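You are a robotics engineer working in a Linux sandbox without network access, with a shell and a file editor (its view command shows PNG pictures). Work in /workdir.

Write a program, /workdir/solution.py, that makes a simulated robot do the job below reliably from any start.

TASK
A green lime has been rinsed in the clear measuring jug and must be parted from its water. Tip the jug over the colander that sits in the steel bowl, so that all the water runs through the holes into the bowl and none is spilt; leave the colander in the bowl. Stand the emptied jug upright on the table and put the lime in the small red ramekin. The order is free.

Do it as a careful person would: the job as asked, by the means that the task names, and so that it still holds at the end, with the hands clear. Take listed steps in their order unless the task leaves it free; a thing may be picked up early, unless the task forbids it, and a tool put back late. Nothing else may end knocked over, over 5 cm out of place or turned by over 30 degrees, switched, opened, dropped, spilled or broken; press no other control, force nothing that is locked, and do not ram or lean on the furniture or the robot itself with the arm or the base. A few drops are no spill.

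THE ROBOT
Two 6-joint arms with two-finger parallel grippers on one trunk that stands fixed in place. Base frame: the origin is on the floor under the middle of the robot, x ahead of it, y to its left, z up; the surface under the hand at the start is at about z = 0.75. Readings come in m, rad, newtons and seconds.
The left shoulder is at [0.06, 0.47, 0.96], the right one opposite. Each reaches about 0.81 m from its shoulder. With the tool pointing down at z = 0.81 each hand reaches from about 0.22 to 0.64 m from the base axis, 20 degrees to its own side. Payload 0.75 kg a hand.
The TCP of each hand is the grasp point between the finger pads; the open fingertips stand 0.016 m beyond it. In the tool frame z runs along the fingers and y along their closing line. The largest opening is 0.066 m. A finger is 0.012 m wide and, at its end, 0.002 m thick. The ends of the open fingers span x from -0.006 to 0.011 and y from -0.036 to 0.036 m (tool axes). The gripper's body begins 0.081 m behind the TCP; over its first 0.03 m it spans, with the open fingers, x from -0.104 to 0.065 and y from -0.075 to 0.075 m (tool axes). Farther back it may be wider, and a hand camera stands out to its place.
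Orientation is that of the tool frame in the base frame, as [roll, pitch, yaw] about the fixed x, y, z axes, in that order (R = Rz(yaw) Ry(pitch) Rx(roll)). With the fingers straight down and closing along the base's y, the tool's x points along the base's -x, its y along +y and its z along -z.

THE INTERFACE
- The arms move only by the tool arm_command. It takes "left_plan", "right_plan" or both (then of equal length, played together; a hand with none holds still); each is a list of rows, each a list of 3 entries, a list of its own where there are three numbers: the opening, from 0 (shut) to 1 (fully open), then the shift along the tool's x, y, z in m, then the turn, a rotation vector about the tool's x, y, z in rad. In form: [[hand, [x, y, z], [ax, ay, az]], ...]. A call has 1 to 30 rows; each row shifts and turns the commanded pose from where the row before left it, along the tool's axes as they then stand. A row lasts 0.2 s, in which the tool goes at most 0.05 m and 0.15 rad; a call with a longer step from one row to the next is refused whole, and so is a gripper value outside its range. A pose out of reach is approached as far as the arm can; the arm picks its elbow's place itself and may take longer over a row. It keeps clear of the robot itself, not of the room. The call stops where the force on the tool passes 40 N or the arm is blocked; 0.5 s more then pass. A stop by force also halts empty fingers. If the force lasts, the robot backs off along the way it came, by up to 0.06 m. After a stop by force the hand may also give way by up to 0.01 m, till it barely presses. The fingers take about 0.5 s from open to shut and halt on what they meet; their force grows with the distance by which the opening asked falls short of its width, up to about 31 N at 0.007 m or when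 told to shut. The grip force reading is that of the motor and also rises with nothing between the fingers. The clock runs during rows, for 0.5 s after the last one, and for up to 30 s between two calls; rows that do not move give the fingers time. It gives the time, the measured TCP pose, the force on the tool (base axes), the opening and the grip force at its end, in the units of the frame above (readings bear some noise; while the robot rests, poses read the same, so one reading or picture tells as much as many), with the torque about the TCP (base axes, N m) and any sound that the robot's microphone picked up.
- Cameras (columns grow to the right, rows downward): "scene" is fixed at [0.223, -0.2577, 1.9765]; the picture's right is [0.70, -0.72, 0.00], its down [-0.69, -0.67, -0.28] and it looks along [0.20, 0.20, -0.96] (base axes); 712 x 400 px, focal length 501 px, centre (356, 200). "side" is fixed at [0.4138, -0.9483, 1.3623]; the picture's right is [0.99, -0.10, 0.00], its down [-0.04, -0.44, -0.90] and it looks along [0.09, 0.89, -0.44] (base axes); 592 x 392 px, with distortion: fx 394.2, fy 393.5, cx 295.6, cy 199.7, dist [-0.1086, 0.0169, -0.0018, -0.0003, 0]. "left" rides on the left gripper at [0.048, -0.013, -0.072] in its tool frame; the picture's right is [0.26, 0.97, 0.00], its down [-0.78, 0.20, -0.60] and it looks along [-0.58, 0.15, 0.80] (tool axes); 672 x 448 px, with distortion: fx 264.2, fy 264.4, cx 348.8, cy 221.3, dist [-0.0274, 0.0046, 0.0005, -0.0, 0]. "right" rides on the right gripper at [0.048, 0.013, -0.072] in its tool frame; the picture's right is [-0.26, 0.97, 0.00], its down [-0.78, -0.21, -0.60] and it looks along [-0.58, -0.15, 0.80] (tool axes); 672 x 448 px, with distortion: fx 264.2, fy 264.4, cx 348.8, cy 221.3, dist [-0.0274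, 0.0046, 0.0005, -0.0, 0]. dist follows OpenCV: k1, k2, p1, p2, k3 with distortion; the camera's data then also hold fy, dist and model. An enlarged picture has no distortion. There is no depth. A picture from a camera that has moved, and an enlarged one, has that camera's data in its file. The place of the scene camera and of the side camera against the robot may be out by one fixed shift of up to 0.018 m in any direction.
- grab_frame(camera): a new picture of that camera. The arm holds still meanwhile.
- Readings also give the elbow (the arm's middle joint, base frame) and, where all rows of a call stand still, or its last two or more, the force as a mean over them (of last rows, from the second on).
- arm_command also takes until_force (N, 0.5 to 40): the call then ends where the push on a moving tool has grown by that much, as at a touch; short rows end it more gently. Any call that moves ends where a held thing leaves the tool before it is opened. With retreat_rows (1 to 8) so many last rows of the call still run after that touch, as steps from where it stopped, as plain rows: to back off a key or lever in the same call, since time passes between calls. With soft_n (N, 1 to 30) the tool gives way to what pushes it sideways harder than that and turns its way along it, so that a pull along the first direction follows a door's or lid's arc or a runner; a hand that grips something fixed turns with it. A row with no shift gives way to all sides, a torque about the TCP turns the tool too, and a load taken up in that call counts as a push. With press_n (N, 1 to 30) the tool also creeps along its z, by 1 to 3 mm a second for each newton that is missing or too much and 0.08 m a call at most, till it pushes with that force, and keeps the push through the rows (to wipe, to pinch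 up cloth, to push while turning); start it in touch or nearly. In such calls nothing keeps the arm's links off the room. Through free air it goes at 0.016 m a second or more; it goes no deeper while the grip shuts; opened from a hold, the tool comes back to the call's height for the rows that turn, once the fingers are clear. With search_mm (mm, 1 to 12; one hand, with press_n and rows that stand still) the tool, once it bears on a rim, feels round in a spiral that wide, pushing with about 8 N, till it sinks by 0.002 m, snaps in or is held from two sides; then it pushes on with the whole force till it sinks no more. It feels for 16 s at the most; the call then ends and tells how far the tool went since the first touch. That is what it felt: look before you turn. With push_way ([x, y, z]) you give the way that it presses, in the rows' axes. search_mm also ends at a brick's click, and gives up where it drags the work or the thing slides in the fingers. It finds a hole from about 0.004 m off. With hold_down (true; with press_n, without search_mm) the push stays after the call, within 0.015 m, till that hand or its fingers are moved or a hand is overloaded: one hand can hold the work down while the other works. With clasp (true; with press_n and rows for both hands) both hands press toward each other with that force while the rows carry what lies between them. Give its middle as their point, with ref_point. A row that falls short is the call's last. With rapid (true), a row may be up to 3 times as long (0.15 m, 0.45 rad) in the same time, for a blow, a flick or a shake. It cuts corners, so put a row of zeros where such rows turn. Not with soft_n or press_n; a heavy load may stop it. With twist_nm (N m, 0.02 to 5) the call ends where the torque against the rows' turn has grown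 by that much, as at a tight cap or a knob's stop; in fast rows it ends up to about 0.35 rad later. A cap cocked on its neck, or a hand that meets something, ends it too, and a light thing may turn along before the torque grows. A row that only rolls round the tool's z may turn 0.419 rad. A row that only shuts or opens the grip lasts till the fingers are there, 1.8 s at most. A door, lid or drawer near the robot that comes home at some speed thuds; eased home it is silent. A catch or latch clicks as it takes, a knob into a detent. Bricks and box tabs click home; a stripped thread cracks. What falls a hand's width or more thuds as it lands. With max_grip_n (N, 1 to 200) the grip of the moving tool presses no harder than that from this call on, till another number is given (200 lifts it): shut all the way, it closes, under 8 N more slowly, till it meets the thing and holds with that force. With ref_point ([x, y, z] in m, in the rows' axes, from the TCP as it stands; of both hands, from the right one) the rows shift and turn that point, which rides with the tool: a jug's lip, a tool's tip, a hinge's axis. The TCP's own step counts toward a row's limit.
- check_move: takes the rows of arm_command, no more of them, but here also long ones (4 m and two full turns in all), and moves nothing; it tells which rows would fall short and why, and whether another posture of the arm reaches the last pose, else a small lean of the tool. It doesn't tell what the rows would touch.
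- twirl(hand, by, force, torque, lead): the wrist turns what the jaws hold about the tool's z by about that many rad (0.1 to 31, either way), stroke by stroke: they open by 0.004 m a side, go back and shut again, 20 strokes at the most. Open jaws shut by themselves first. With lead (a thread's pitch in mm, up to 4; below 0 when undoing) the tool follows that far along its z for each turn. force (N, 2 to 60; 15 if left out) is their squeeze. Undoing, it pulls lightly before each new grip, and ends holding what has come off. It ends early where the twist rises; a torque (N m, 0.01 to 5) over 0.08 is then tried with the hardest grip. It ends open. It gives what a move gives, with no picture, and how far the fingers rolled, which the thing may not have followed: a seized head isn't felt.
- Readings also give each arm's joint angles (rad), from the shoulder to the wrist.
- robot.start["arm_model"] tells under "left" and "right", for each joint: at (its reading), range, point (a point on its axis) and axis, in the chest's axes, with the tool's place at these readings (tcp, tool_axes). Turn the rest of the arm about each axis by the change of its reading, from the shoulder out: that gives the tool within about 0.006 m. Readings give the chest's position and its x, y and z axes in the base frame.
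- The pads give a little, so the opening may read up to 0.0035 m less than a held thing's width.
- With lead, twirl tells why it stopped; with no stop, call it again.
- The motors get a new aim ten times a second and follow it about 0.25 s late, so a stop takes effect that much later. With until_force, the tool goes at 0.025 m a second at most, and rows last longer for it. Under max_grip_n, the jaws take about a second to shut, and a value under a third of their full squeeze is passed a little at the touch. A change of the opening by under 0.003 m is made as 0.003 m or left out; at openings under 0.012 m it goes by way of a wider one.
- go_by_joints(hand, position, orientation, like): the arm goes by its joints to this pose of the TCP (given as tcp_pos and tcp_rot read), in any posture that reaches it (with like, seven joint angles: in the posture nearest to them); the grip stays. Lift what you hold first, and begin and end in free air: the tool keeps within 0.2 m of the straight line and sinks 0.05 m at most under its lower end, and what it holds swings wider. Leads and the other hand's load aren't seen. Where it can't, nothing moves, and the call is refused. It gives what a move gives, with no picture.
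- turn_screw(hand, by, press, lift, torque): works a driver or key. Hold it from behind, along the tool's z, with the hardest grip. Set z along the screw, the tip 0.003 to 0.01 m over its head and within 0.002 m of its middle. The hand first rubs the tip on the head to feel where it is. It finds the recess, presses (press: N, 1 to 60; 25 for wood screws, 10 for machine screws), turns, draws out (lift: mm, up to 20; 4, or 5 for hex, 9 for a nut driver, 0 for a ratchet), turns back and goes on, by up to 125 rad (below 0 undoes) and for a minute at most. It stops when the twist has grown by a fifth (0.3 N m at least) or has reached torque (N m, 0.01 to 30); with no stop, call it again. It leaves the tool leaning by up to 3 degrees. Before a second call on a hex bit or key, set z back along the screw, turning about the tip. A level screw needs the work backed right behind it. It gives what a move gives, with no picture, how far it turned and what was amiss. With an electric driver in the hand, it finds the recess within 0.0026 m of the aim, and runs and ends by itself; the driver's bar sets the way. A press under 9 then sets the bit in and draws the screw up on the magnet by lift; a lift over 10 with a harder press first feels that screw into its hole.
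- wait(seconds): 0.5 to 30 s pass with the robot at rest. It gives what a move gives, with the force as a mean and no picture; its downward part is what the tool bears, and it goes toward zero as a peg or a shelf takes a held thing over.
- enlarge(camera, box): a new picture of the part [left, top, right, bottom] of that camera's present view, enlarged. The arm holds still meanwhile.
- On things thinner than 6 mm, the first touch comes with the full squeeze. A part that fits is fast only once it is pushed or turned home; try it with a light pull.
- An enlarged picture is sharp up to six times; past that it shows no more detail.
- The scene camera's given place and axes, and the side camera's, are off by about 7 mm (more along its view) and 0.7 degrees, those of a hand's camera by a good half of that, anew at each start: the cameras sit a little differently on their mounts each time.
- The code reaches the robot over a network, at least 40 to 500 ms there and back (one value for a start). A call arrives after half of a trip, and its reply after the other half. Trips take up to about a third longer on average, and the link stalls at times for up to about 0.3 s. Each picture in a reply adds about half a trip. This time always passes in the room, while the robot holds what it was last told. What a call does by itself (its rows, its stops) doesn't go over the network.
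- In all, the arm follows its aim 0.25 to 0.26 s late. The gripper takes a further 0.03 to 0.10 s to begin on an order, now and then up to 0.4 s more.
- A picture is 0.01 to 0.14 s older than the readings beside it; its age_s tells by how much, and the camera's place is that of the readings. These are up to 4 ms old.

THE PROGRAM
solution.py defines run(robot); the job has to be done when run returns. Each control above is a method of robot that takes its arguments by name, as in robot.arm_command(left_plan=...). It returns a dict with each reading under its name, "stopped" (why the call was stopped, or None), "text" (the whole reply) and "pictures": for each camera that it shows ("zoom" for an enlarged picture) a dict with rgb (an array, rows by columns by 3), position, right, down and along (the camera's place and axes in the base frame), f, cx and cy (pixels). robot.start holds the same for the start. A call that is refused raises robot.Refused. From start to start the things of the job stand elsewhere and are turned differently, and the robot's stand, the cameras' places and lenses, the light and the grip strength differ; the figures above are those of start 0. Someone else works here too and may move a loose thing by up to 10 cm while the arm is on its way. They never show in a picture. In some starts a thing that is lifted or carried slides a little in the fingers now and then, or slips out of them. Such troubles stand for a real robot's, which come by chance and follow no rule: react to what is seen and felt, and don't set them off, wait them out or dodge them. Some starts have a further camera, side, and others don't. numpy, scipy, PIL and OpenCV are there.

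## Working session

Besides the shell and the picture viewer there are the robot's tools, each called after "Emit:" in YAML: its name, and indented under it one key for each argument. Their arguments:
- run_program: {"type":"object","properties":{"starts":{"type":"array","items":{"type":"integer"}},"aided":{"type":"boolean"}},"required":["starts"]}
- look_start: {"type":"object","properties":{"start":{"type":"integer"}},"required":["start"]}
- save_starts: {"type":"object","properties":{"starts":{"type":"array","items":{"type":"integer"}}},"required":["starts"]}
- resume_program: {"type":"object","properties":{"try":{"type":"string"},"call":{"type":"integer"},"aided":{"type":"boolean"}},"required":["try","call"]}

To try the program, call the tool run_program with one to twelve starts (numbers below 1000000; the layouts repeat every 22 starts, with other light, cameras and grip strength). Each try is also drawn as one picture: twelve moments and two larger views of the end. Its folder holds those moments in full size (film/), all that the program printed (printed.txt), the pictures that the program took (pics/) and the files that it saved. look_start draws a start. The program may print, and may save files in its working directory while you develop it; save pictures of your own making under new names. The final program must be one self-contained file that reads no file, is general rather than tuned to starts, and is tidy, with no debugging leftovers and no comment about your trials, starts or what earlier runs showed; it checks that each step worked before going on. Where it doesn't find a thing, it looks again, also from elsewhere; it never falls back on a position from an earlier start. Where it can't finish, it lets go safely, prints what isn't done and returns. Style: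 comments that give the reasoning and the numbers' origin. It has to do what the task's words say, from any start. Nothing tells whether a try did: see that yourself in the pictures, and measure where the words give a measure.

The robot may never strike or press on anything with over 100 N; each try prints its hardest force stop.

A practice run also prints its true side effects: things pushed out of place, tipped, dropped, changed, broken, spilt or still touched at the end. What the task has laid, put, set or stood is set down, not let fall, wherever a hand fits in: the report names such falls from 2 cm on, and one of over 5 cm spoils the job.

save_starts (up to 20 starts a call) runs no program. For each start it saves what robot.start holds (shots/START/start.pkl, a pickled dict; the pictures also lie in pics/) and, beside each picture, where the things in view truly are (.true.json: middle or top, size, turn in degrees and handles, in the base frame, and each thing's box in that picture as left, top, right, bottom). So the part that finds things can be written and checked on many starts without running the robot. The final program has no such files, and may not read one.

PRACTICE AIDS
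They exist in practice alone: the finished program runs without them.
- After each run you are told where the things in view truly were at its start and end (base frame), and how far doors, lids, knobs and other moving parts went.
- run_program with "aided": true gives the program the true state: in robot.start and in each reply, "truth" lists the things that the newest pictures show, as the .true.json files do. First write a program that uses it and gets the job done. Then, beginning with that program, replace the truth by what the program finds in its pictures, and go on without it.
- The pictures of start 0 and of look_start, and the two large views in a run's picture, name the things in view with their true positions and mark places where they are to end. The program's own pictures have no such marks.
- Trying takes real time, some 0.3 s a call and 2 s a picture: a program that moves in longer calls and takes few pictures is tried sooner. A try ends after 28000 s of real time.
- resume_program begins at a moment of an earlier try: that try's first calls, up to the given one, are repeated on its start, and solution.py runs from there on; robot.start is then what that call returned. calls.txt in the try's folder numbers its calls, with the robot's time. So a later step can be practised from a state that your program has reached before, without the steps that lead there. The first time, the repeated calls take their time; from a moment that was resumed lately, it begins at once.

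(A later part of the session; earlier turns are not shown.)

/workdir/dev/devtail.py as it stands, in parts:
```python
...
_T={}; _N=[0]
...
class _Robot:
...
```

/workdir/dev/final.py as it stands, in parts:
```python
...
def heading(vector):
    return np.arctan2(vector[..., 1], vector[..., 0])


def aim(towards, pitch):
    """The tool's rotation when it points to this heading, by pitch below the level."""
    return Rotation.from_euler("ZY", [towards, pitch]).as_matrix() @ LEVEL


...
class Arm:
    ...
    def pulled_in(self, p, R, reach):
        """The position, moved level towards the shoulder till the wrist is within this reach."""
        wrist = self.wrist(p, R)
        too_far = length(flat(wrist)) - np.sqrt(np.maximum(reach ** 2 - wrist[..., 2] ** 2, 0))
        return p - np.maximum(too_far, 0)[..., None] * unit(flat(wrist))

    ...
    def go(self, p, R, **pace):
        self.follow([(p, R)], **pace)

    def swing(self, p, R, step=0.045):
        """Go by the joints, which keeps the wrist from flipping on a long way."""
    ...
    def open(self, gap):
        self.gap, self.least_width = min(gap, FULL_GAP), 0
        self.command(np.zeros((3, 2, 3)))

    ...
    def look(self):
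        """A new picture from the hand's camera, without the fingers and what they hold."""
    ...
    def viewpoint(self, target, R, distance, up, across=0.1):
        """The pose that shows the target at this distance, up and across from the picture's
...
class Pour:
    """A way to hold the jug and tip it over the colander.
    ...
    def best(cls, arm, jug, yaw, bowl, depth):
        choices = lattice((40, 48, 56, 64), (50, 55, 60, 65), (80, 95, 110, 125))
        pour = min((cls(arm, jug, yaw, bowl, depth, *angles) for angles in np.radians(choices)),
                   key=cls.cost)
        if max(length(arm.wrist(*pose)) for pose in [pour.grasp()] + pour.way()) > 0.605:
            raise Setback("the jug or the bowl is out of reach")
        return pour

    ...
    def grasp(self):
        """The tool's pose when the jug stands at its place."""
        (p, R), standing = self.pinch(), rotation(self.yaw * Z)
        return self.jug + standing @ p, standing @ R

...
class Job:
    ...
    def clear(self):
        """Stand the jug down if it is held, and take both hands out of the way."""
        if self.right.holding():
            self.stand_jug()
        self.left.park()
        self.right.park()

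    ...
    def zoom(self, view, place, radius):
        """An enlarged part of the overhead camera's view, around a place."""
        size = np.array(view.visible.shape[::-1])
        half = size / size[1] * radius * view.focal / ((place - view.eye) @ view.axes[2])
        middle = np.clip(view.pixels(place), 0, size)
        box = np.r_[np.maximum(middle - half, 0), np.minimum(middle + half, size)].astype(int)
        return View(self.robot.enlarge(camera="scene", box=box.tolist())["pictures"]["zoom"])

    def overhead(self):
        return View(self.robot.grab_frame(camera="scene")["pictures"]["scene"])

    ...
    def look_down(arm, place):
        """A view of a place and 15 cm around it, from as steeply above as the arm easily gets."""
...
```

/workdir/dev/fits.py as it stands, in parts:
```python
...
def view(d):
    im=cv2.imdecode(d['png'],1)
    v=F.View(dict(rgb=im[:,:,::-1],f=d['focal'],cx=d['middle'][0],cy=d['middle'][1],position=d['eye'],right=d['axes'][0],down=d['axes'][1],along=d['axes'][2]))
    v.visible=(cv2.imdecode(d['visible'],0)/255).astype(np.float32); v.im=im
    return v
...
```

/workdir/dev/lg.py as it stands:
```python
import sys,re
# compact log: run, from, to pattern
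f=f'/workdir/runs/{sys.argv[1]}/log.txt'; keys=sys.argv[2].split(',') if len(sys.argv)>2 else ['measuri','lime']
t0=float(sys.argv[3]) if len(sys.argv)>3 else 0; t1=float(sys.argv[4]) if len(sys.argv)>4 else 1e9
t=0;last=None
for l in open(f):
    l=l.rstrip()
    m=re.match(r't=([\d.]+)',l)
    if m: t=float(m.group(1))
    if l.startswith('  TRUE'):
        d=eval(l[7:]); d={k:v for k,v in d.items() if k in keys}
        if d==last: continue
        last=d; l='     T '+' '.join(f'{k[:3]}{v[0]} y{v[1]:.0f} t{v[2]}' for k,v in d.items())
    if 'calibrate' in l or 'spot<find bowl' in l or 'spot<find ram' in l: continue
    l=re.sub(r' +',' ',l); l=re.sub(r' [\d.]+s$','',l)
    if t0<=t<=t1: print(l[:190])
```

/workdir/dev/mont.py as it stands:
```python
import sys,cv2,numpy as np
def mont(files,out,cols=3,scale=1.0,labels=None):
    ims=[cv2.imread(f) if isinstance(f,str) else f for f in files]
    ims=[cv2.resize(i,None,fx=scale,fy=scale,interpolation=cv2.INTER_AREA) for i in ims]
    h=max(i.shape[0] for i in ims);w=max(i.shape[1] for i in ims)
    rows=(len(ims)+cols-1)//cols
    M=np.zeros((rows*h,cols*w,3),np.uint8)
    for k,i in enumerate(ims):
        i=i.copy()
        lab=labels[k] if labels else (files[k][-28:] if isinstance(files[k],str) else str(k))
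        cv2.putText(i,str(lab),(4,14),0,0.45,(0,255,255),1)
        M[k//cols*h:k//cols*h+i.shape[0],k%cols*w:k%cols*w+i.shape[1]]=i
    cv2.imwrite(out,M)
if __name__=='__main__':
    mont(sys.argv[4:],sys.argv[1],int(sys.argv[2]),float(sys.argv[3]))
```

```bash
cd /workdir && python dev/lg.py 017_start8 measuri,lime 0 75 | cut -c1-170 | head -75; echo; python dev/lg.py 017_start21 measuri 0 50 | head -40
```

```text
 T mea[0.43, -0.252, 0.822] y90 t0 lim[0.43, -0.267, 0.777] y90 t0
t=5.0 l park<clear p=[0.287 0.5185 1.1182] e=[3. 1.5 1.8] [ 1.1 -0.6 0.1] sag=[2. 1. 1.] D=0.430 F=15 w=0.0661
t=8.1 r park<clear p=[ 0.2886 -0.5211 1.1187] e=[1.4 1.1 1.3] [-0.8 -0.3 -0.1] sag=[1. 1. 1.] D=0.430 F=15 w=0.0661
 FIT v6 spot<find full_jug_outline [ 0.444 -0.236 0.895] score 0.34 err [14. 31. 0.]
 FIT v7 spot<find full_jug_outline [ 0.447 -0.233 0.895] score 0.36 err [17. 34. 0.]
 FIT v7 plan_pour<drain jug_outline [ 0.447 -0.236 0.895 -1.5562] score 0.23 err [17. 31. 0.]
t=16.0 r look_down<plan_pour p=[ 0.379 -0.014 0.9848] e=[-3.3 -1.7 3.1] [ 1.4 -0.2 0.2] sag=[-2. -1. 4.] D=0.531 F=18 w=0.0661
 FIT v8 plan_pour<drain bowl_outline [0.477 0.008 0.877] score 0.44 err [ 7. -5. 2.]
t=19.3 r plan_pour<drain p=[ 0.3967 -0.286 1.0161] e=[-1.1 1. -1.5] [-0.7 0.2 -0.3] sag=[-2. 0. 2.] D=0.432 F=16 w=0.0661
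 FIT v9 plan_pour<drain rim_outline [ 0.4375 -0.2745 0.8875] score 0.56 err [ 8. -8. -7.]
 FIT v9 plan_pour<drain jug_outline [ 0.4375 -0.2745 0.8875 -1.5188] score 0.40 err [ 8. -8. -7.]
t=21.1 r take_jug<drain p=[ 0.3767 -0.2598 0.9657] e=[ 2.1 3.4 -0.6] [ 0.4 -0.6 0. ] sag=[-1. 3. 2.] D=0.398 F=7 w=0.0661
 FIT v10 take_jug<drain rim_outline [ 0.4375 -0.2715 0.8905] score 0.42 err [ 8. -5. -4.]
t=23.1 r take_jug<drain p=[ 0.3663 -0.2619 0.9463] e=[ 3. -3.3 -2. ] [-0.2 0.2 0.1] sag=[2. 0. 0.] D=0.335 F=15 w=0.0661
t=24.2 r take_jug<drain p=[ 0.3739 -0.2581 0.9152] e=[3.4 2.8 1.9] [-0. -0.1 0.1] sag=[4. 3. 2.] D=0.333 F=6 w=0.0661
t=25.7 r take_jug<drain p=[ 0.396 -0.2359 0.8597] e=[-2.8 0.3 3. ] [ 0.3 -0.2 -0.1] sag=[4. 3. 2.] D=0.338 F=12 w=0.0661
 T mea[0.436, -0.266, 0.823] y80 t0 lim[0.44, -0.277, 0.78] y99 t18
 GRIP right 0.0 0.0058 33.6
 T mea[0.434, -0.261, 0.832] y84 t6 lim[0.437, -0.275, 0.787] y110 t1
t=28.9 r take_jug<drain p=[ 0.3949 -0.2353 0.8741] e=[-1.7 -0.3 6.9] [ 0.3 -0.4 -0. ] sag=[3. 2. 7.] D=0.343 F=16 w=0.0049
 T mea[0.434, -0.261, 0.832] y84 t6 lim[0.44, -0.279, 0.787] y111 t9
 DEPTH v11 0.030 -> 0.027 true 0.031 score 0.74 gate 0.074 [ 48. 65. 110.]
 T mea[0.437, -0.253, 0.845] y87 t6 lim[0.443, -0.265, 0.798] y2 t101
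t=30.8 r take_jug<drain p=[ 0.3959 -0.232 0.9042] e=[-2.7 -3.6 -5. ] [-0.1 0.3 0.2] sag=[ 1. -1. 3.] D=0.348 F=11 w=0.004
 T mea[0.437, -0.253, 0.845] y87 t7 lim[0.449, -0.271, 0.798] y-10 t98
 DEPTH v12 0.027 -> 0.014 true 0.014 score 0.89 gate 0.084 [ 48. 65. 110.]
 T mea[0.432, -0.255, 0.855] y85 t8 lim[0.44, -0.272, 0.808] y-20 t100
t=32.4 r take_jug<drain p=[ 0.3911 -0.2358 0.9166] e=[2.1 0.2 0.9] [ 0.1 -0.1 0. ] sag=[ 3. -0. 4.] D=0.355 F=15 w=0.0032
 T mea[0.432, -0.255, 0.856] y85 t8 lim[0.434, -0.262, 0.809] y-18 t116
 DEPTH v13 0.014 -> 0.013 true 0.012 score 0.80 gate 0.085 [ 48. 65. 110.]
 T mea[0.437, -0.254, 0.871] y84 t8 lim[0.447, -0.272, 0.823] y-3 t107
t=34.1 r take_jug<drain p=[ 0.3945 -0.2359 0.933 ] e=[-1.3 0.3 2.7] [ 0.1 -0.1 0. ] sag=[ 2. -0. 6.] D=0.363 F=15 w=0.0027
 T mea[0.437, -0.254, 0.871] y84 t8 lim[0.436, -0.279, 0.824] y-3 t89
 DEPTH v14 0.013 -> 0.011 true 0.011 score 0.73 gate 0.086 [ 48. 65. 110.]
PRINT Setback: the jug has slid too far down the fingers.
 T mea[0.435, -0.255, 0.865] y84 t8 lim[0.428, -0.279, 0.816] y26 t106
t=35.8 r stand_jug<clear p=[ 0.392 -0.2376 0.9268] e=[ 1.2 2. -0. ] [ 0.1 -0.5 -0.4] sag=[2. 1. 6.] D=0.359 F=5 w=0.0027
 T mea[0.437, -0.256, 0.851] y83 t8 lim[0.439, -0.272, 0.804] y30 t115
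t=36.9 r stand_jug<clear p=[ 0.3942 -0.2375 0.9126] e=[-1. 1.9 -0.9] [ 0.2 -0. 0.3] sag=[2. 3. 6.] D=0.353 F=5 w=0.0027
 T mea[0.435, -0.253, 0.844] y84 t8 lim[0.424, -0.267, 0.796] y42 t134
t=38.0 r stand_jug<clear p=[ 0.392 -0.2341 0.9059] e=[ 1.2 -1.5 -0.2] [-0.2 -0.2 0. ] sag=[2. 3. 6.] D=0.351 F=6 w=0.0027
 T mea[0.434, -0.254, 0.838] y84 t8 lim[0.43, -0.281, 0.789] y21 t97
t=39.1 r stand_jug<clear p=[ 0.391 -0.235 0.8997] e=[ 2.2 -0.6 0. ] [-0.2 -0.4 0.1] sag=[2. 3. 6.] D=0.349 F=5 w=0.0027
 T mea[0.434, -0.254, 0.832] y83 t8 lim[0.432, -0.282, 0.784] y6 t97
t=40.2 r stand_jug<clear p=[ 0.3909 -0.2353 0.8944] e=[ 2.3 -0.3 -0.7] [-0.1 -0.2 0.1] sag=[2. 3. 6.] D=0.347 F=5 w=0.0027
 T mea[0.436, -0.254, 0.83] y83 t7 lim[0.437, -0.266, 0.782] y-8 t127
t=41.3 r stand_jug<clear p=[ 0.3914 -0.2335 0.8909] e=[ 1.8 -2.1 -3.2] [-0.3 0.3 -0. ] sag=[2. 3. 6.] D=0.345 F=8 w=0.0027
 T mea[0.436, -0.252, 0.828] y84 t6 lim[0.44, -0.277, 0.78] y-9 t110
t=42.4 r stand_jug<clear p=[ 0.3916 -0.2304 0.8883] e=[ 1.6 -5.2 -6.6] [-0.7 0.5 -0.2] sag=[2. 3. 6.] D=0.343 F=12 w=0.0027
 T mea[0.435, -0.247, 0.822] y87 t0 lim[0.444, -0.258, 0.776] y-17 t148
 GRIP right 0.025 0.0247 0.1
 T mea[0.435, -0.247, 0.822] y87 t0 lim[0.446, -0.266, 0.777] y-8 t135
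 GRIP right 0.066 0.0661 0.1
 T mea[0.435, -0.247, 0.822] y87 t0 lim[0.441, -0.267, 0.777] y-8 t136
t=48.4 r stand_jug<clear p=[ 0.3942 -0.2269 0.9645] e=[-2.6 -3.5 -4.5] [-0.8 1.3 -0.6] sag=[-0. 0. 2.] D=0.375 F=10 w=0.0661
 T mea[0.435, -0.247, 0.822] y87 t0 lim[0.438, -0.269, 0.775] y-10 t129
t=51.5 r park<clear p=[ 0.2895 -0.5197 1.1231] e=[ 0.5 -0.3 -3.1] [-0.9 0.8 -0.2] sag=[ 0. -0. -0.] D=0.430 F=9 w=0.0661
 FIT v19 spot<find full_jug_outline [ 0.452 -0.236 0.895] score 0.32 err [18. 26. 0.]
 FIT v20 spot<find full_jug_outline [ 0.449 -0.236 0.895] score 0.28 err [15. 26. 0.]
 FIT v19 spot<find full_jug_outline [ 0.5 -0.136 0.895] score 0.16 err [ 66. 126. 0.]
 FIT v21 spot<find full_jug_outline [ 0.506 -0.133 0.895] score 0.15 err [ 72. 129. 0.]
 FIT v19 spot<find full_jug_outline [0.216 0.076 0.895] score 0.14 err [-218. 338. 0.]
 FIT v22 spot<find full_jug_outline [0.219 0.079 0.895] score 0.12 err [-215. 341. 0.]
t=58.1 r find<drain p=[ 0.2486 -0.3504 1.1212] e=[ 1.4 0.4 -1.2] [0.4 0.2 0.3] sag=[ 1. 0. -1.] D=0.424 F=9 w=0.0661
 FIT v23 spot<find full_jug_outline [ 0.444 -0.284 0.895] score 0.28 err [ 10. -22. 0.]
 FIT v23 spot<find full_jug_outline [ 0.444 -0.284 0.892] score 0.27 err [ 10. -22. -3.]
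 FIT v23 spot<find full_jug_outline [ 0.18 -0.3 0.895] score 0.11 err [-254. -38. 0.]
 FIT v23 spot<find full_jug_outline [ 0.177 -0.303 0.907] score 0.10 err [-257. -41. 12.]
 FIT v23 spot<find full_jug_outline [ 0.18 -0.236 0.895] score 0.11 err [-254. 26. 0.]
 FIT v23 spot<find full_jug_outline [ 0.18 -0.239 0.901] score 0.10 err [-254. 23. 6.]
t=62.0 r find<drain p=[ 0.2515 -0.0987 1.1186] e=[-1.5 -1.3 1.4] [ 0.7 -0.4 0.3] sag=[-0. -1. -0.] D=0.550 F=25 w=0.0661
 FIT v24 spot<find full_jug_outline [ 0.456 -0.288 0.895] score 0.18 err [ 22. -26. 0.]
 FIT v24 spot<find full_jug_outline [ 0.444 -0.285 0.907] score 0.18 err [ 10. -23. 12.]
 FIT v24 spot<find full_jug_outline [0.268 0.148 0.895] score 0.16 err [-166. 410. 0.]
 FIT v24 spot<find full_jug_outline [0.277 0.166 0.871] score 0.16 err [-157. 428. -24.]

 T mea[0.377, -0.335, 0.822] y90 t0
t=1.8 l park<clear p=[0.2922 0.5185 1.1196] e=[-2.2 1.5 0.4] [-0.1 0.2 -0.1] sag=[-2. 1. 0.] D=0.430 F=12 w=0.0659
t=4.4 r park<clear p=[ 0.2899 -0.5226 1.1202] e=[ 0.1 2.6 -0.2] [-0.7 0. 0.1] sag=[ 0. 2. -0.] D=0.430 F=12 w=0.0659
 FIT v6 spot<find full_jug_outline [ 0.372 -0.376 0.895] score 0.19 err [ -5. -26. 0.]
 FIT v7 spot<find full_jug_outline [ 0.375 -0.376 0.895] score 0.22 err [ -2. -26. 0.]
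 FIT v6 spot<find full_jug_outline [ 0.42 -0.3 0.895] score 0.18 err [43. 50. 0.]
 FIT v8 spot<find full_jug_outline [ 0.417 -0.297 0.895] score 0.16 err [40. 53. 0.]
 FIT v6 spot<find full_jug_outline [0.272 0.048 0.895] score 0.10 err [-105. 398. 0.]
 FIT v9 spot<find full_jug_outline [0.278 0.048 0.895] score 0.11 err [-99. 398. 0.]
t=10.5 r find<drain p=[ 0.2475 -0.3489 1.1192] e=[ 2.5 -1.1 0.8] [-0. 0.5 -0.3] sag=[2. 1. 0.] D=0.424 F=13 w=0.0659
 FIT v10 spot<find full_jug_outline [ 0.404 -0.356 0.895] score 0.43 err [27. -6. 0.]
 FIT v10 spot<find full_jug_outline [ 0.398 -0.353 0.904] score 0.40 err [21. -3. 9.]
t=13.5 r park<find p=[ 0.2938 -0.5184 1.119 ] e=[-3.8 -1.6 1. ] [-0.3 -0.9 0.3] sag=[-1. -0. 1.] D=0.430 F=12 w=0.0659
 FIT v10 plan_pour<drain jug_outline [ 0.395 -0.3515 0.904 2.5125] score 0.35 err [18. -1. 9.]
t=17.4 r look_down<plan_pour p=[ 0.3439 -0.0984 1.0171] e=[-1. -0.4 2.8] [ 1.5 -0.2 0.1] sag=[-2. -0. 3.] D=0.534 F=18 w=0.0659
 FIT v11 plan_pour<drain bowl_outline [ 0.428 -0.064 0.881] score 0.41 err [11. 6. 6.]
t=22.7 r plan_pour<drain p=[ 0.429 -0.2929 1.022 ] e=[ 2.8 -1.2 1.8] [-0.4 -0.5 -0.4] sag=[ 0. -1. 5.] D=0.499 F=16 w=0.0659
 FIT v12 plan_pour<drain rim_outline [ 0.4355 -0.3045 0.892 ] score 0.18 err [59. 46. -3.]
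PRINT Setback: the jug is not where it was.
t=28.2 r park<clear p=[ 0.2902 -0.5224 1.1246] e=[-0.2 2.4 -4.6] [-0.8 1.3 0.3] sag=[0. 1. 1.] D=0.430 F=12 w=0.0659
 FIT v17 spot<find full_jug_outline [ 0.372 -0.376 0.895] score 0.19 err [ -5. -26. 0.]
 FIT v18 spot<find full_jug_outline [ 0.375 -0.376 0.895] score 0.22 err [ -2. -26. 0.]
 FIT v17 spot<find full_jug_outline [ 0.42 -0.3 0.895] score 0.18 err [43. 50. 0.]
 FIT v19 spot<find full_jug_outline [ 0.417 -0.297 0.895] score 0.15 err [40. 53. 0.]
 FIT v17 spot<find full_jug_outline [0.316 0.048 0.895] score 0.09 err [-61. 398. 0.]
 FIT v20 spot<find full_jug_outline [0.307 0.048 0.895] score 0.07 err [-70. 398. 0.]
t=34.3 r find<drain p=[ 0.2513 -0.3498 1.1219] e=[-1.3 -0.2 -1.9] [0.1 0.3 0.3] sag=[-1. 0. -0.] D=0.424 F=12 w=0.0659
 FIT v21 spot<find full_jug_outline [ 0.404 -0.356 0.895] score 0.43 err [27. -6. 0.]
 FIT v21 spot<find full_jug_outline [ 0.398 -0.353 0.901] score 0.40 err [21. -3. 6.]
t=37.5 r park<find p=[ 0.2899 -0.5193 1.1166] e=[ 0.1 -0.7 3.4] [-0.4 -0.9 -0.6] sag=[-1. -0. 2.] D=0.430 F=7 w=0.0659
 FIT v21 plan_pour<drain jug_outline [ 0.3965 -0.353 0.901 2.4187] score 0.37 err [20. -3. 6.]
t=41.5 r look_down<plan_pour p=[ 0.3451 -0.0987 1.018 ] e=[-2.2 -0.1 1.9] [ 1.4 -0.2 0.2] sag=[-2. -0. 4.] D=0.534 F=18 w=0.0659
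 FIT v22 plan_pour<drain bowl_outline [ 0.428 -0.064 0.881] score 0.43 err [11. 6. 6.]
t=47.2 r plan_pour<drain p=[ 0.4332 -0.2925 1.0205] e=[ 2.1 -3.8 0.3] [-0.3 -0.4 -0.2] sag=[-1. -3. 4.] D=0.501 F=19 w=0.0659
 FIT v23 plan_pour<drain rim_outline [ 0.44 -0.303 0.895] score 0.17 err [63. 47. 0.]
PRINT Setback: the jug is not where it was.
```

```bash
cd /workdir && python dev/mont.py /tmp/m.png 3 0.85 runs/017_start21/v06.jpg runs/017_start21/v07.jpg runs/017_start21/v10.jpg runs/017_start21/v12.jpg runs/017_start8/v20.jpg runs/017_start8/v23.jpg
```

```text
(no output)
```

View /tmp/m.png

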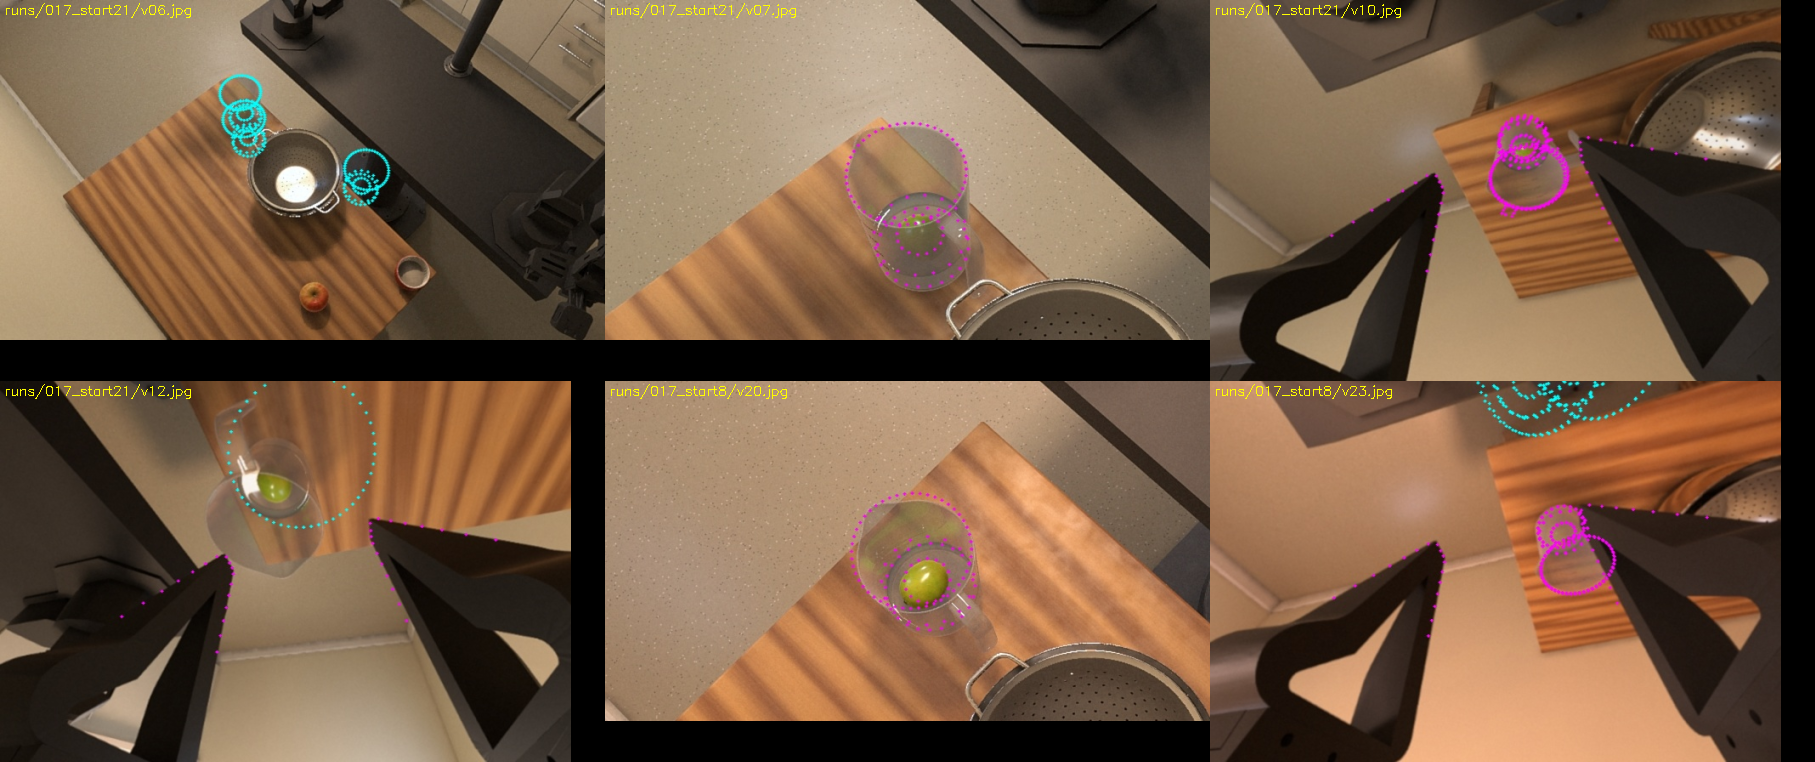

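```bash
cd /workdir && cat dev/fits.py; cat dev/common.py; cat > dev/exp_collect.py <<'EOF'

# ======== collect views of the jug ========
def _collect(robot):
    job=Job(robot); arm=job.right; job.clear()
    def keep(kind,view):
        with open('views.pkl','ab') as f: _pk.dump(dict(kind=kind,eye=view.eye,axes=view.axes,focal=view.focal,middle=view.middle,visible=cv2.imencode('.png',(view.visible*255).astype(np.uint8))[1],png=view.png,truth=dict(_T)),f)
    v=job.overhead(); keep('over',v)
    T=_T['measuring jug']; c=np.array(T['centre'],float)+[0,-0.015,0.073]
    bowl=c+[0.04,0.28,-0.02]
    keep('zoom',job.zoom(v,c,0.17))
    keep('bowl',job.look_down(arm,bowl))
    keep('down',job.look_down(arm,c))
    pour=Pour.best(arm,c,-np.pi/2,bowl,0.03); p,R=pour.grasp(); towards=heading(R[:,2])
    arm.swing(*arm.viewpoint(c,aim(towards,np.radians(80)),0.21,0.3)); keep('near',arm.look())
    steep=aim(towards,np.radians(78)); arm.go(arm.pulled_in(p-0.11*steep[:,2],steep,arm.REACH),steep); keep('close',arm.look())
    arm.swing(np.array([0.25,-0.35,1.12]),aim(0,np.pi/2)); keep('search',arm.look())
def run(robot): _collect(_Robot(robot))
EOF
cat dev/final.py dev/devtail.py dev/exp_collect.py > solution.py
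```

```text
import sys,glob,pickle,cv2,numpy as np
sys.path.insert(0,'/workdir/dev')
import final as F
def fits(pattern,who=None,outline=None):
    out=[]
    for f in sorted(glob.glob(f'/workdir/runs/{pattern}/fits.pkl')):
        with open(f,'rb') as h:
            while True:
                try: d=pickle.load(h)
                except EOFError: break
                if (who is None or d['who'].startswith(who)) and (outline is None or d['outline']==outline):
                    d['run']=f.split('/')[-2]; out.append(d)
    return out
def view(d):
    im=cv2.imdecode(d['png'],1)
    v=F.View(dict(rgb=im[:,:,::-1],f=d['focal'],cx=d['middle'][0],cy=d['middle'][1],position=d['eye'],right=d['axes'][0],down=d['axes'][1],along=d['axes'][2]))
    v.visible=(cv2.imdecode(d['visible'],0)/255).astype(np.float32); v.im=im
    return v
def draw(v,outline,place,col=(255,0,255),im=None):
    im=v.im.copy() if im is None else im
    P=np.hstack([p[0] for p in outline(np.array(place)[None],v.eye)])[0]
    for u in v.pixels(P): cv2.circle(im,(int(u[0]*16),int(u[1]*16)),24,col,-1,cv2.LINE_AA,4)
    return im
import json,pickle,glob,sys,cv2,numpy as np
def load(s):
    d=pickle.load(open(f'/workdir/shots/{s}/start.pkl','rb'))
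    T={};B={}
    for f in glob.glob(f'/workdir/shots/{s}/pics/*.true.json'):
        cam=f.split('000_')[1].split('.')[0];B[cam]={}
        for t in json.load(open(f))['things']:
            T[t['name']]=t
            if 'box' in t: B[cam][t['name']]=t['box']
    return d,T,B
def loadpic(f):
    c=json.load(open(f.replace('.png','.json')))
    for k in('position','right','down','along','dist'):
        if k in c: c[k]=np.array(c[k],float)
    c['rgb']=cv2.imread(f)[:,:,::-1].copy(); return c
def project(c,P):
    d=np.atleast_2d(P)-c['position']; z=d@c['along']; x=d@c['right']/z; y=d@c['down']/z
    if 'dist' in c:
        k1,k2,p1,p2,k3=c['dist']; r2=x*x+y*y; g=1+k1*r2+k2*r2**2+k3*r2**3
        x,y=x*g+2*p1*x*y+p2*(r2+2*x*x), y*g+p1*(r2+2*y*y)+2*p2*x*y
    return np.stack([c['cx']+c['f']*x,c['cy']+c.get('fy',c['f'])*y],-1)
def dpics(run,tag=None):
    out=[]
    for f in sorted(glob.glob(f'/workdir/runs/{run}*/d_*.pkl')):
        t=f.split('/')[-1][5:-4]
        if tag is None or t in ([tag] if isinstance(tag,str) else tag):
            d=pickle.load(open(f,'rb')); d['rgb']=cv2.imdecode(d['png'],1)[:,:,::-1].copy(); d['tag']=t; d['run']=f.split('/')[-2]; d['file']=f; out.append(d)
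    return out
```

Emit:
run_program:
  starts: [22,23,24,25,27,28,29,30,31,32,21,8]
  aided: true

```text
start 22: the program ran to its end; ended at 23 s after 14 calls; force stops 0; side effects: none; picture: runs/018_start22/film.png
truly, at the start (base frame, m): measuring jug middle [0.38, -0.178, 0.822], turned 90.0 degrees; steel mixing bowl middle [0.42, 0.087, 0.812], turned 90.0 degrees; lime middle [0.38, -0.193, 0.777], turned 90.0 degrees; ramekin middle [0.467, 0.321, 0.773], turned -117.0 degrees; colander middle [0.42, 0.087, 0.824], turned 90.0 degrees
truly, at the end (base frame, m): measuring jug middle [0.38, -0.178, 0.822], turned 90.0 degrees; steel mixing bowl middle [0.42, 0.087, 0.812], turned 90.0 degrees; lime middle [0.38, -0.193, 0.777], turned 90.0 degrees; ramekin middle [0.467, 0.321, 0.773], turned -117.0 degrees

start 23: the program ran to its end; ended at 22 s after 14 calls; force stops 0; side effects: none; picture: runs/018_start23/film.png
truly, at the start (base frame, m): measuring jug middle [0.38, -0.183, 0.822], turned 90.0 degrees; steel mixing bowl middle [0.42, 0.082, 0.812], turned 90.0 degrees; side table top top [0.52, 0.03, 0.75], turned 90.0 degrees; lime middle [0.38, -0.198, 0.777], turned 90.0 degrees; ramekin middle [0.245, 0.368, 0.773], turned 94.0 degrees; colander middle [0.42, 0.082, 0.824], turned 90.0 degrees
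truly, at the end (base frame, m): measuring jug middle [0.38, -0.183, 0.822], turned 90.0 degrees; steel mixing bowl middle [0.42, 0.082, 0.812], turned 90.0 degrees; side table top top [0.52, 0.03, 0.75], turned 90.0 degrees; lime middle [0.38, -0.198, 0.777], turned 90.0 degrees; ramekin middle [0.245, 0.368, 0.773], turned 94.0 degrees

start 24: the program ran to its end; ended at 26 s after 14 calls; force stops 0; side effects: none; picture: runs/018_start24/film.png
truly, at the start (base frame, m): measuring jug middle [0.384, -0.235, 0.822], turned 90.0 degrees; steel mixing bowl middle [0.424, 0.03, 0.812], turned 90.0 degrees; side table top top [0.47, 0.03, 0.75], turned 90.0 degrees; lime middle [0.384, -0.25, 0.777], turned 90.0 degrees; ramekin middle [0.324, 0.422, 0.773], turned 104.0 degrees; colander middle [0.424, 0.03, 0.824], turned 90.0 degrees
truly, at the end (base frame, m): measuring jug middle [0.384, -0.235, 0.822], turned 90.0 degrees; steel mixing bowl middle [0.424, 0.03, 0.812], turned 90.0 degrees; side table top top [0.47, 0.03, 0.75], turned 90.0 degrees; lime middle [0.384, -0.25, 0.777], turned 90.0 degrees; ramekin middle [0.324, 0.422, 0.773], turned 104.0 degrees

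start 25: the program ran to its end; ended at 25 s after 14 calls; force stops 0; side effects: none; picture: runs/018_start25/film.png
truly, at the start (base frame, m): measuring jug middle [0.38, -0.327, 0.822], turned 90.0 degrees; steel mixing bowl middle [0.42, -0.062, 0.812], turned 90.0 degrees; side table top top [0.52, 0.03, 0.75], turned 90.0 degrees; lime middle [0.38, -0.342, 0.777], turned 90.0 degrees; ramekin middle [0.345, 0.181, 0.773], turned -146.0 degrees; colander middle [0.42, -0.062, 0.824], turned 90.0 degrees
truly, at the end (base frame, m): measuring jug middle [0.38, -0.327, 0.822], turned 90.0 degrees; steel mixing bowl middle [0.42, -0.062, 0.812], turned 90.0 degrees; side table top top [0.52, 0.03, 0.75], turned 90.0 degrees; lime middle [0.38, -0.342, 0.777], turned 90.0 degrees; ramekin middle [0.345, 0.181, 0.773], turned -146.0 degrees

start 27: the program ran to its end; ended at 28 s after 14 calls; force stops 0; side effects: none; picture: runs/018_start27/film.png
truly, at the start (base frame, m): measuring jug middle [0.467, -0.235, 0.822], turned 90.0 degrees; steel mixing bowl middle [0.507, 0.03, 0.812], turned 90.0 degrees; side table top top [0.47, 0.03, 0.75], turned 90.0 degrees; lime middle [0.467, -0.25, 0.777], turned 90.0 degrees; ramekin middle [0.473, 0.385, 0.773], turned 25.0 degrees; colander middle [0.507, 0.03, 0.824], turned 90.0 degrees
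truly, at the end (base frame, m): measuring jug middle [0.467, -0.235, 0.822], turned 90.0 degrees; steel mixing bowl middle [0.507, 0.03, 0.812], turned 90.0 degrees; side table top top [0.47, 0.03, 0.75], turned 90.0 degrees; lime middle [0.467, -0.25, 0.777], turned 90.0 degrees; ramekin middle [0.473, 0.385, 0.773], turned 25.0 degrees

start 28: the program ran to its end; ended at 24 s after 14 calls; force stops 0; side effects: none; picture: runs/018_start28/film.png
truly, at the start (base frame, m): measuring jug middle [0.482, -0.185, 0.822], turned 90.0 degrees; steel mixing bowl middle [0.522, 0.08, 0.812], turned 90.0 degrees; side table top top [0.47, 0.08, 0.75], turned 90.0 degrees; lime middle [0.482, -0.2, 0.777], turned 90.0 degrees; ramekin middle [0.47, 0.429, 0.773], turned -99.0 degrees; colander middle [0.522, 0.08, 0.824], turned 90.0 degrees
truly, at the end (base frame, m): measuring jug middle [0.482, -0.185, 0.822], turned 90.0 degrees; steel mixing bowl middle [0.522, 0.08, 0.812], turned 90.0 degrees; side table top top [0.47, 0.08, 0.75], turned 90.0 degrees; lime middle [0.482, -0.2, 0.777], turned 90.0 degrees; ramekin middle [0.47, 0.429, 0.773], turned -99.0 degrees

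start 29: the program ran to its end; ended at 25 s after 15 calls; force stops 0; side effects: none; picture: runs/018_start29/film.png
truly, at the start (base frame, m): measuring jug middle [0.38, -0.11, 0.822], turned 90.0 degrees; steel mixing bowl middle [0.42, 0.155, 0.812], turned 90.0 degrees; side table top top [0.52, 0.03, 0.75], turned 90.0 degrees; lime middle [0.38, -0.125, 0.777], turned 90.0 degrees; ramekin middle [0.481, 0.408, 0.773], turned -165.0 degrees; colander middle [0.42, 0.155, 0.824], turned 90.0 degrees
truly, at the end (base frame, m): measuring jug middle [0.38, -0.11, 0.822], turned 90.0 degrees; steel mixing bowl middle [0.42, 0.155, 0.812], turned 90.0 degrees; side table top top [0.52, 0.03, 0.75], turned 90.0 degrees; lime middle [0.38, -0.125, 0.777], turned 90.0 degrees; ramekin middle [0.481, 0.408, 0.773], turned -165.0 degrees

start 30: the program ran to its end; ended at 29 s after 14 calls; force stops 0; side effects: none; picture: runs/018_start30/film.png
truly, at the start (base frame, m): measuring jug middle [0.43, -0.252, 0.822], turned 90.0 degrees; steel mixing bowl middle [0.47, 0.013, 0.812], turned 90.0 degrees; lime middle [0.43, -0.267, 0.777], turned 90.0 degrees; ramekin middle [0.315, 0.249, 0.773], turned -92.0 degrees; colander middle [0.47, 0.013, 0.824], turned 90.0 degrees
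truly, at the end (base frame, m): measuring jug middle [0.43, -0.252, 0.822], turned 90.0 degrees; steel mixing bowl middle [0.47, 0.013, 0.812], turned 90.0 degrees; lime middle [0.43, -0.267, 0.777], turned 90.0 degrees; ramekin middle [0.315, 0.249, 0.773], turned -92.0 degrees

start 31: the program ran to its end; ended at 19 s after 14 calls; force stops 0; side effects: none; picture: runs/018_start31/film.png
truly, at the start (base frame, m): measuring jug middle [0.38, -0.116, 0.822], turned 90.0 degrees; steel mixing bowl middle [0.42, 0.149, 0.812], turned 90.0 degrees; side table top top [0.52, 0.03, 0.75], turned 90.0 degrees; lime middle [0.38, -0.131, 0.777], turned 90.0 degrees; ramekin middle [0.437, 0.379, 0.773], turned 24.0 degrees; colander middle [0.42, 0.149, 0.824], turned 90.0 degrees
truly, at the end (base frame, m): measuring jug middle [0.38, -0.116, 0.822], turned 90.0 degrees; steel mixing bowl middle [0.42, 0.149, 0.812], turned 90.0 degrees; side table top top [0.52, 0.03, 0.75], turned 90.0 degrees; lime middle [0.38, -0.131, 0.777], turned 90.0 degrees; ramekin middle [0.437, 0.379, 0.773], turned 24.0 degrees

start 32: the program ran to its end; ended at 25 s after 14 calls; force stops 0; side effects: none; picture: runs/018_start32/film.png
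truly, at the start (base frame, m): measuring jug middle [0.431, -0.285, 0.822], turned 90.0 degrees; steel mixing bowl middle [0.471, -0.02, 0.812], turned 90.0 degrees; side table top top [0.67, -0.02, 0.75], turned 90.0 degrees; lime middle [0.431, -0.3, 0.777], turned 90.0 degrees; ramekin middle [0.491, 0.294, 0.773], turned -54.0 degrees; colander middle [0.471, -0.02, 0.824], turned 90.0 degrees
truly, at the end (base frame, m): measuring jug middle [0.431, -0.285, 0.822], turned 90.0 degrees; steel mixing bowl middle [0.471, -0.02, 0.812], turned 90.0 degrees; side table top top [0.67, -0.02, 0.75], turned 90.0 degrees; lime middle [0.431, -0.3, 0.777], turned 90.0 degrees; ramekin middle [0.491, 0.294, 0.773], turned -54.0 degrees

start 21: the program ran to its end; ended at 22 s after 14 calls; force stops 0; side effects: none; picture: runs/018_start21/film.png
truly, at the start (base frame, m): measuring jug middle [0.377, -0.335, 0.822], turned 90.0 degrees; steel mixing bowl middle [0.417, -0.07, 0.812], turned 90.0 degrees; side table top top [0.62, -0.07, 0.75], turned 90.0 degrees; lime middle [0.377, -0.35, 0.777], turned 90.0 degrees; ramekin middle [0.361, 0.332, 0.773], turned -146.0 degrees; colander middle [0.417, -0.07, 0.824], turned 90.0 degrees
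truly, at the end (base frame, m): measuring jug middle [0.377, -0.335, 0.822], turned 90.0 degrees; steel mixing bowl middle [0.417, -0.07, 0.812], turned 90.0 degrees; side table top top [0.62, -0.07, 0.75], turned 90.0 degrees; lime middle [0.377, -0.35, 0.777], turned 90.0 degrees; ramekin middle [0.361, 0.332, 0.773], turned -146.0 degrees

start 8: the program ran to its end; ended at 24 s after 14 calls; force stops 0; side effects: none; picture: runs/018_start8/film.png
truly, at the start (base frame, m): measuring jug middle [0.43, -0.252, 0.822], turned 90.0 degrees; steel mixing bowl middle [0.47, 0.013, 0.812], turned 90.0 degrees; lime middle [0.43, -0.267, 0.777], turned 90.0 degrees; ramekin middle [0.315, 0.249, 0.773], turned -92.0 degrees; colander middle [0.47, 0.013, 0.824], turned 90.0 degrees
truly, at the end (base frame, m): measuring jug middle [0.43, -0.252, 0.822], turned 90.0 degrees; steel mixing bowl middle [0.47, 0.013, 0.812], turned 90.0 degrees; lime middle [0.43, -0.267, 0.777], turned 90.0 degrees; ramekin middle [0.315, 0.249, 0.773], turned -92.0 degrees
```

Emit:
run_program:
  starts: [34,35,36,37,38,39,40,41,42,43,33,65]
  aided: true

```text
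start 34: the program ran to its end; ended at 28 s after 14 calls; force stops 0; side effects: none; picture: runs/019_start34/film.png
truly, at the start (base frame, m): measuring jug middle [0.38, -0.325, 0.822], turned 90.0 degrees; steel mixing bowl middle [0.42, -0.06, 0.812], turned 90.0 degrees; side table top top [0.52, -0.02, 0.75], turned 90.0 degrees; lime middle [0.38, -0.34, 0.777], turned 90.0 degrees; ramekin middle [0.388, 0.352, 0.773], turned 150.0 degrees; colander middle [0.42, -0.06, 0.824], turned 90.0 degrees
truly, at the end (base frame, m): measuring jug middle [0.38, -0.325, 0.822], turned 90.0 degrees; steel mixing bowl middle [0.42, -0.06, 0.812], turned 90.0 degrees; side table top top [0.52, -0.02, 0.75], turned 90.0 degrees; lime middle [0.38, -0.34, 0.777], turned 90.0 degrees; ramekin middle [0.388, 0.352, 0.773], turned 150.0 degrees

start 35: the program ran to its end; ended at 22 s after 14 calls; force stops 0; side effects: none; picture: runs/019_start35/film.png
truly, at the start (base frame, m): measuring jug middle [0.43, -0.225, 0.822], turned 90.0 degrees; steel mixing bowl middle [0.47, 0.04, 0.812], turned 90.0 degrees; side table top top [0.57, -0.02, 0.75], turned 90.0 degrees; lime middle [0.43, -0.24, 0.777], turned 90.0 degrees; ramekin middle [0.332, 0.339, 0.773], turned 23.0 degrees; colander middle [0.47, 0.04, 0.824], turned 90.0 degrees
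truly, at the end (base frame, m): measuring jug middle [0.43, -0.225, 0.822], turned 90.0 degrees; steel mixing bowl middle [0.47, 0.04, 0.812], turned 90.0 degrees; side table top top [0.57, -0.02, 0.75], turned 90.0 degrees; lime middle [0.43, -0.24, 0.777], turned 90.0 degrees; ramekin middle [0.332, 0.339, 0.773], turned 23.0 degrees

start 36: the program ran to its end; ended at 23 s after 14 calls; force stops 0; side effects: none; picture: runs/019_start36/film.png
truly, at the start (base frame, m): measuring jug middle [0.366, -0.235, 0.822], turned 90.0 degrees; steel mixing bowl middle [0.406, 0.03, 0.812], turned 90.0 degrees; side table top top [0.57, 0.03, 0.75], turned 90.0 degrees; lime middle [0.366, -0.25, 0.777], turned 90.0 degrees; ramekin middle [0.306, 0.412, 0.773], turned 178.0 degrees; colander middle [0.406, 0.03, 0.824], turned 90.0 degrees
truly, at the end (base frame, m): measuring jug middle [0.366, -0.235, 0.822], turned 90.0 degrees; steel mixing bowl middle [0.406, 0.03, 0.812], turned 90.0 degrees; side table top top [0.57, 0.03, 0.75], turned 90.0 degrees; lime middle [0.366, -0.25, 0.777], turned 90.0 degrees; ramekin middle [0.306, 0.412, 0.773], turned 178.0 degrees

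start 37: the program ran to its end; ended at 21 s after 14 calls; force stops 0; side effects: none; picture: runs/019_start37/film.png
truly, at the start (base frame, m): measuring jug middle [0.43, -0.161, 0.822], turned 90.0 degrees; steel mixing bowl middle [0.47, 0.104, 0.812], turned 90.0 degrees; side table top top [0.57, -0.02, 0.75], turned 90.0 degrees; lime middle [0.43, -0.176, 0.777], turned 90.0 degrees; ramekin middle [0.31, 0.38, 0.773], turned 53.0 degrees; colander middle [0.47, 0.104, 0.824], turned 90.0 degrees
truly, at the end (base frame, m): measuring jug middle [0.43, -0.161, 0.822], turned 90.0 degrees; steel mixing bowl middle [0.47, 0.104, 0.812], turned 90.0 degrees; side table top top [0.57, -0.02, 0.75], turned 90.0 degrees; lime middle [0.43, -0.176, 0.777], turned 90.0 degrees; ramekin middle [0.31, 0.38, 0.773], turned 53.0 degrees

start 38: the program ran to its end; ended at 23 s after 14 calls; force stops 0; side effects: none; picture: runs/019_start38/film.png
truly, at the start (base frame, m): measuring jug middle [0.344, -0.185, 0.822], turned 90.0 degrees; steel mixing bowl middle [0.384, 0.08, 0.812], turned 90.0 degrees; side table top top [0.52, 0.08, 0.75], turned 90.0 degrees; lime middle [0.344, -0.2, 0.777], turned 90.0 degrees; ramekin middle [0.407, 0.403, 0.773], turned 79.0 degrees; colander middle [0.384, 0.08, 0.824], turned 90.0 degrees
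truly, at the end (base frame, m): measuring jug middle [0.344, -0.185, 0.822], turned 90.0 degrees; steel mixing bowl middle [0.384, 0.08, 0.812], turned 90.0 degrees; side table top top [0.52, 0.08, 0.75], turned 90.0 degrees; lime middle [0.344, -0.2, 0.777], turned 90.0 degrees; ramekin middle [0.407, 0.403, 0.773], turned 79.0 degrees

start 39: the program ran to its end; ended at 23 s after 14 calls; force stops 0; side effects: none; picture: runs/019_start39/film.png
truly, at the start (base frame, m): measuring jug middle [0.38, -0.164, 0.822], turned 90.0 degrees; steel mixing bowl middle [0.42, 0.101, 0.812], turned 90.0 degrees; side table top top [0.52, 0.03, 0.75], turned 90.0 degrees; lime middle [0.38, -0.179, 0.777], turned 90.0 degrees; ramekin middle [0.412, 0.393, 0.773], turned -14.0 degrees; colander middle [0.42, 0.101, 0.824], turned 90.0 degrees
truly, at the end (base frame, m): measuring jug middle [0.38, -0.164, 0.822], turned 90.0 degrees; steel mixing bowl middle [0.42, 0.101, 0.812], turned 90.0 degrees; side table top top [0.52, 0.03, 0.75], turned 90.0 degrees; lime middle [0.38, -0.179, 0.777], turned 90.0 degrees; ramekin middle [0.412, 0.393, 0.773], turned -14.0 degrees

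start 40: the program ran to its end; ended at 30 s after 14 calls; force stops 0; side effects: none; picture: runs/019_start40/film.png
truly, at the start (base frame, m): measuring jug middle [0.38, -0.267, 0.822], turned 90.0 degrees; steel mixing bowl middle [0.42, -0.002, 0.812], turned 90.0 degrees; side table top top [0.52, 0.03, 0.75], turned 90.0 degrees; lime middle [0.38, -0.282, 0.777], turned 90.0 degrees; ramekin middle [0.312, 0.375, 0.773], turned 177.0 degrees; colander middle [0.42, -0.002, 0.824], turned 90.0 degrees
truly, at the end (base frame, m): measuring jug middle [0.38, -0.267, 0.822], turned 90.0 degrees; steel mixing bowl middle [0.42, -0.002, 0.812], turned 90.0 degrees; side table top top [0.52, 0.03, 0.75], turned 90.0 degrees; lime middle [0.38, -0.282, 0.777], turned 90.0 degrees; ramekin middle [0.312, 0.375, 0.773], turned 177.0 degrees

start 41: the program ran to its end; ended at 25 s after 14 calls; force stops 0; side effects: none; picture: runs/019_start41/film.png
truly, at the start (base frame, m): measuring jug middle [0.478, -0.235, 0.822], turned 90.0 degrees; steel mixing bowl middle [0.518, 0.03, 0.812], turned 90.0 degrees; side table top top [0.52, 0.03, 0.75], turned 90.0 degrees; lime middle [0.478, -0.25, 0.777], turned 90.0 degrees; ramekin middle [0.55, 0.352, 0.773], turned -103.0 degrees; colander middle [0.518, 0.03, 0.824], turned 90.0 degrees
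truly, at the end (base frame, m): measuring jug middle [0.478, -0.235, 0.822], turned 90.0 degrees; steel mixing bowl middle [0.518, 0.03, 0.812], turned 90.0 degrees; side table top top [0.52, 0.03, 0.75], turned 90.0 degrees; lime middle [0.478, -0.25, 0.777], turned 90.0 degrees; ramekin middle [0.55, 0.352, 0.773], turned -103.0 degrees

start 42: the program ran to its end; ended at 25 s after 14 calls; force stops 0; side effects: none; picture: runs/019_start42/film.png
truly, at the start (base frame, m): measuring jug middle [0.43, -0.32, 0.822], turned 90.0 degrees; steel mixing bowl middle [0.47, -0.055, 0.812], turned 90.0 degrees; lime middle [0.43, -0.335, 0.777], turned 90.0 degrees; ramekin middle [0.357, 0.206, 0.773], turned -143.0 degrees; colander middle [0.47, -0.055, 0.824], turned 90.0 degrees
truly, at the end (base frame, m): measuring jug middle [0.43, -0.32, 0.822], turned 90.0 degrees; steel mixing bowl middle [0.47, -0.055, 0.812], turned 90.0 degrees; lime middle [0.43, -0.335, 0.777], turned 90.0 degrees; ramekin middle [0.357, 0.206, 0.773], turned -143.0 degrees

start 43: the program ran to its end; ended at 25 s after 14 calls; force stops 0; side effects: none; picture: runs/019_start43/film.png
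truly, at the start (base frame, m): measuring jug middle [0.377, -0.335, 0.822], turned 90.0 degrees; steel mixing bowl middle [0.417, -0.07, 0.812], turned 90.0 degrees; side table top top [0.62, -0.07, 0.75], turned 90.0 degrees; lime middle [0.377, -0.35, 0.777], turned 90.0 degrees; ramekin middle [0.361, 0.332, 0.773], turned -146.0 degrees; colander middle [0.417, -0.07, 0.824], turned 90.0 degrees
truly, at the end (base frame, m): measuring jug middle [0.377, -0.335, 0.822], turned 90.0 degrees; steel mixing bowl middle [0.417, -0.07, 0.812], turned 90.0 degrees; side table top top [0.62, -0.07, 0.75], turned 90.0 degrees; lime middle [0.377, -0.35, 0.777], turned 90.0 degrees; ramekin middle [0.361, 0.332, 0.773], turned -146.0 degrees

start 33: the program ran to its end; ended at 27 s after 14 calls; force stops 0; side effects: none; picture: runs/019_start33/film.png
truly, at the start (base frame, m): measuring jug middle [0.541, -0.185, 0.822], turned 90.0 degrees; steel mixing bowl middle [0.581, 0.08, 0.812], turned 90.0 degrees; side table top top [0.52, 0.08, 0.75], turned 90.0 degrees; lime middle [0.541, -0.2, 0.777], turned 90.0 degrees; ramekin middle [0.606, 0.326, 0.773], turned 147.0 degrees
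truly, at the end (base frame, m): measuring jug middle [0.541, -0.185, 0.822], turned 90.0 degrees; steel mixing bowl middle [0.581, 0.08, 0.812], turned 90.0 degrees; side table top top [0.52, 0.08, 0.75], turned 90.0 degrees; lime middle [0.541, -0.2, 0.777], turned 90.0 degrees; ramekin middle [0.606, 0.326, 0.773], turned 147.0 degrees

start 65: the program ran to its end; ended at 29 s after 14 calls; force stops 0; side effects: none; picture: runs/019_start65/film.png
truly, at the start (base frame, m): measuring jug middle [0.377, -0.335, 0.822], turned 90.0 degrees; steel mixing bowl middle [0.417, -0.07, 0.812], turned 90.0 degrees; side table top top [0.62, -0.07, 0.75], turned 90.0 degrees; lime middle [0.377, -0.35, 0.777], turned 90.0 degrees; ramekin middle [0.361, 0.332, 0.773], turned -146.0 degrees; colander middle [0.417, -0.07, 0.824], turned 90.0 degrees
truly, at the end (base frame, m): measuring jug middle [0.377, -0.335, 0.822], turned 90.0 degrees; steel mixing bowl middle [0.417, -0.07, 0.812], turned 90.0 degrees; side table top top [0.62, -0.07, 0.75], turned 90.0 degrees; lime middle [0.377, -0.35, 0.777], turned 90.0 degrees; ramekin middle [0.361, 0.332, 0.773], turned -146.0 degrees
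```

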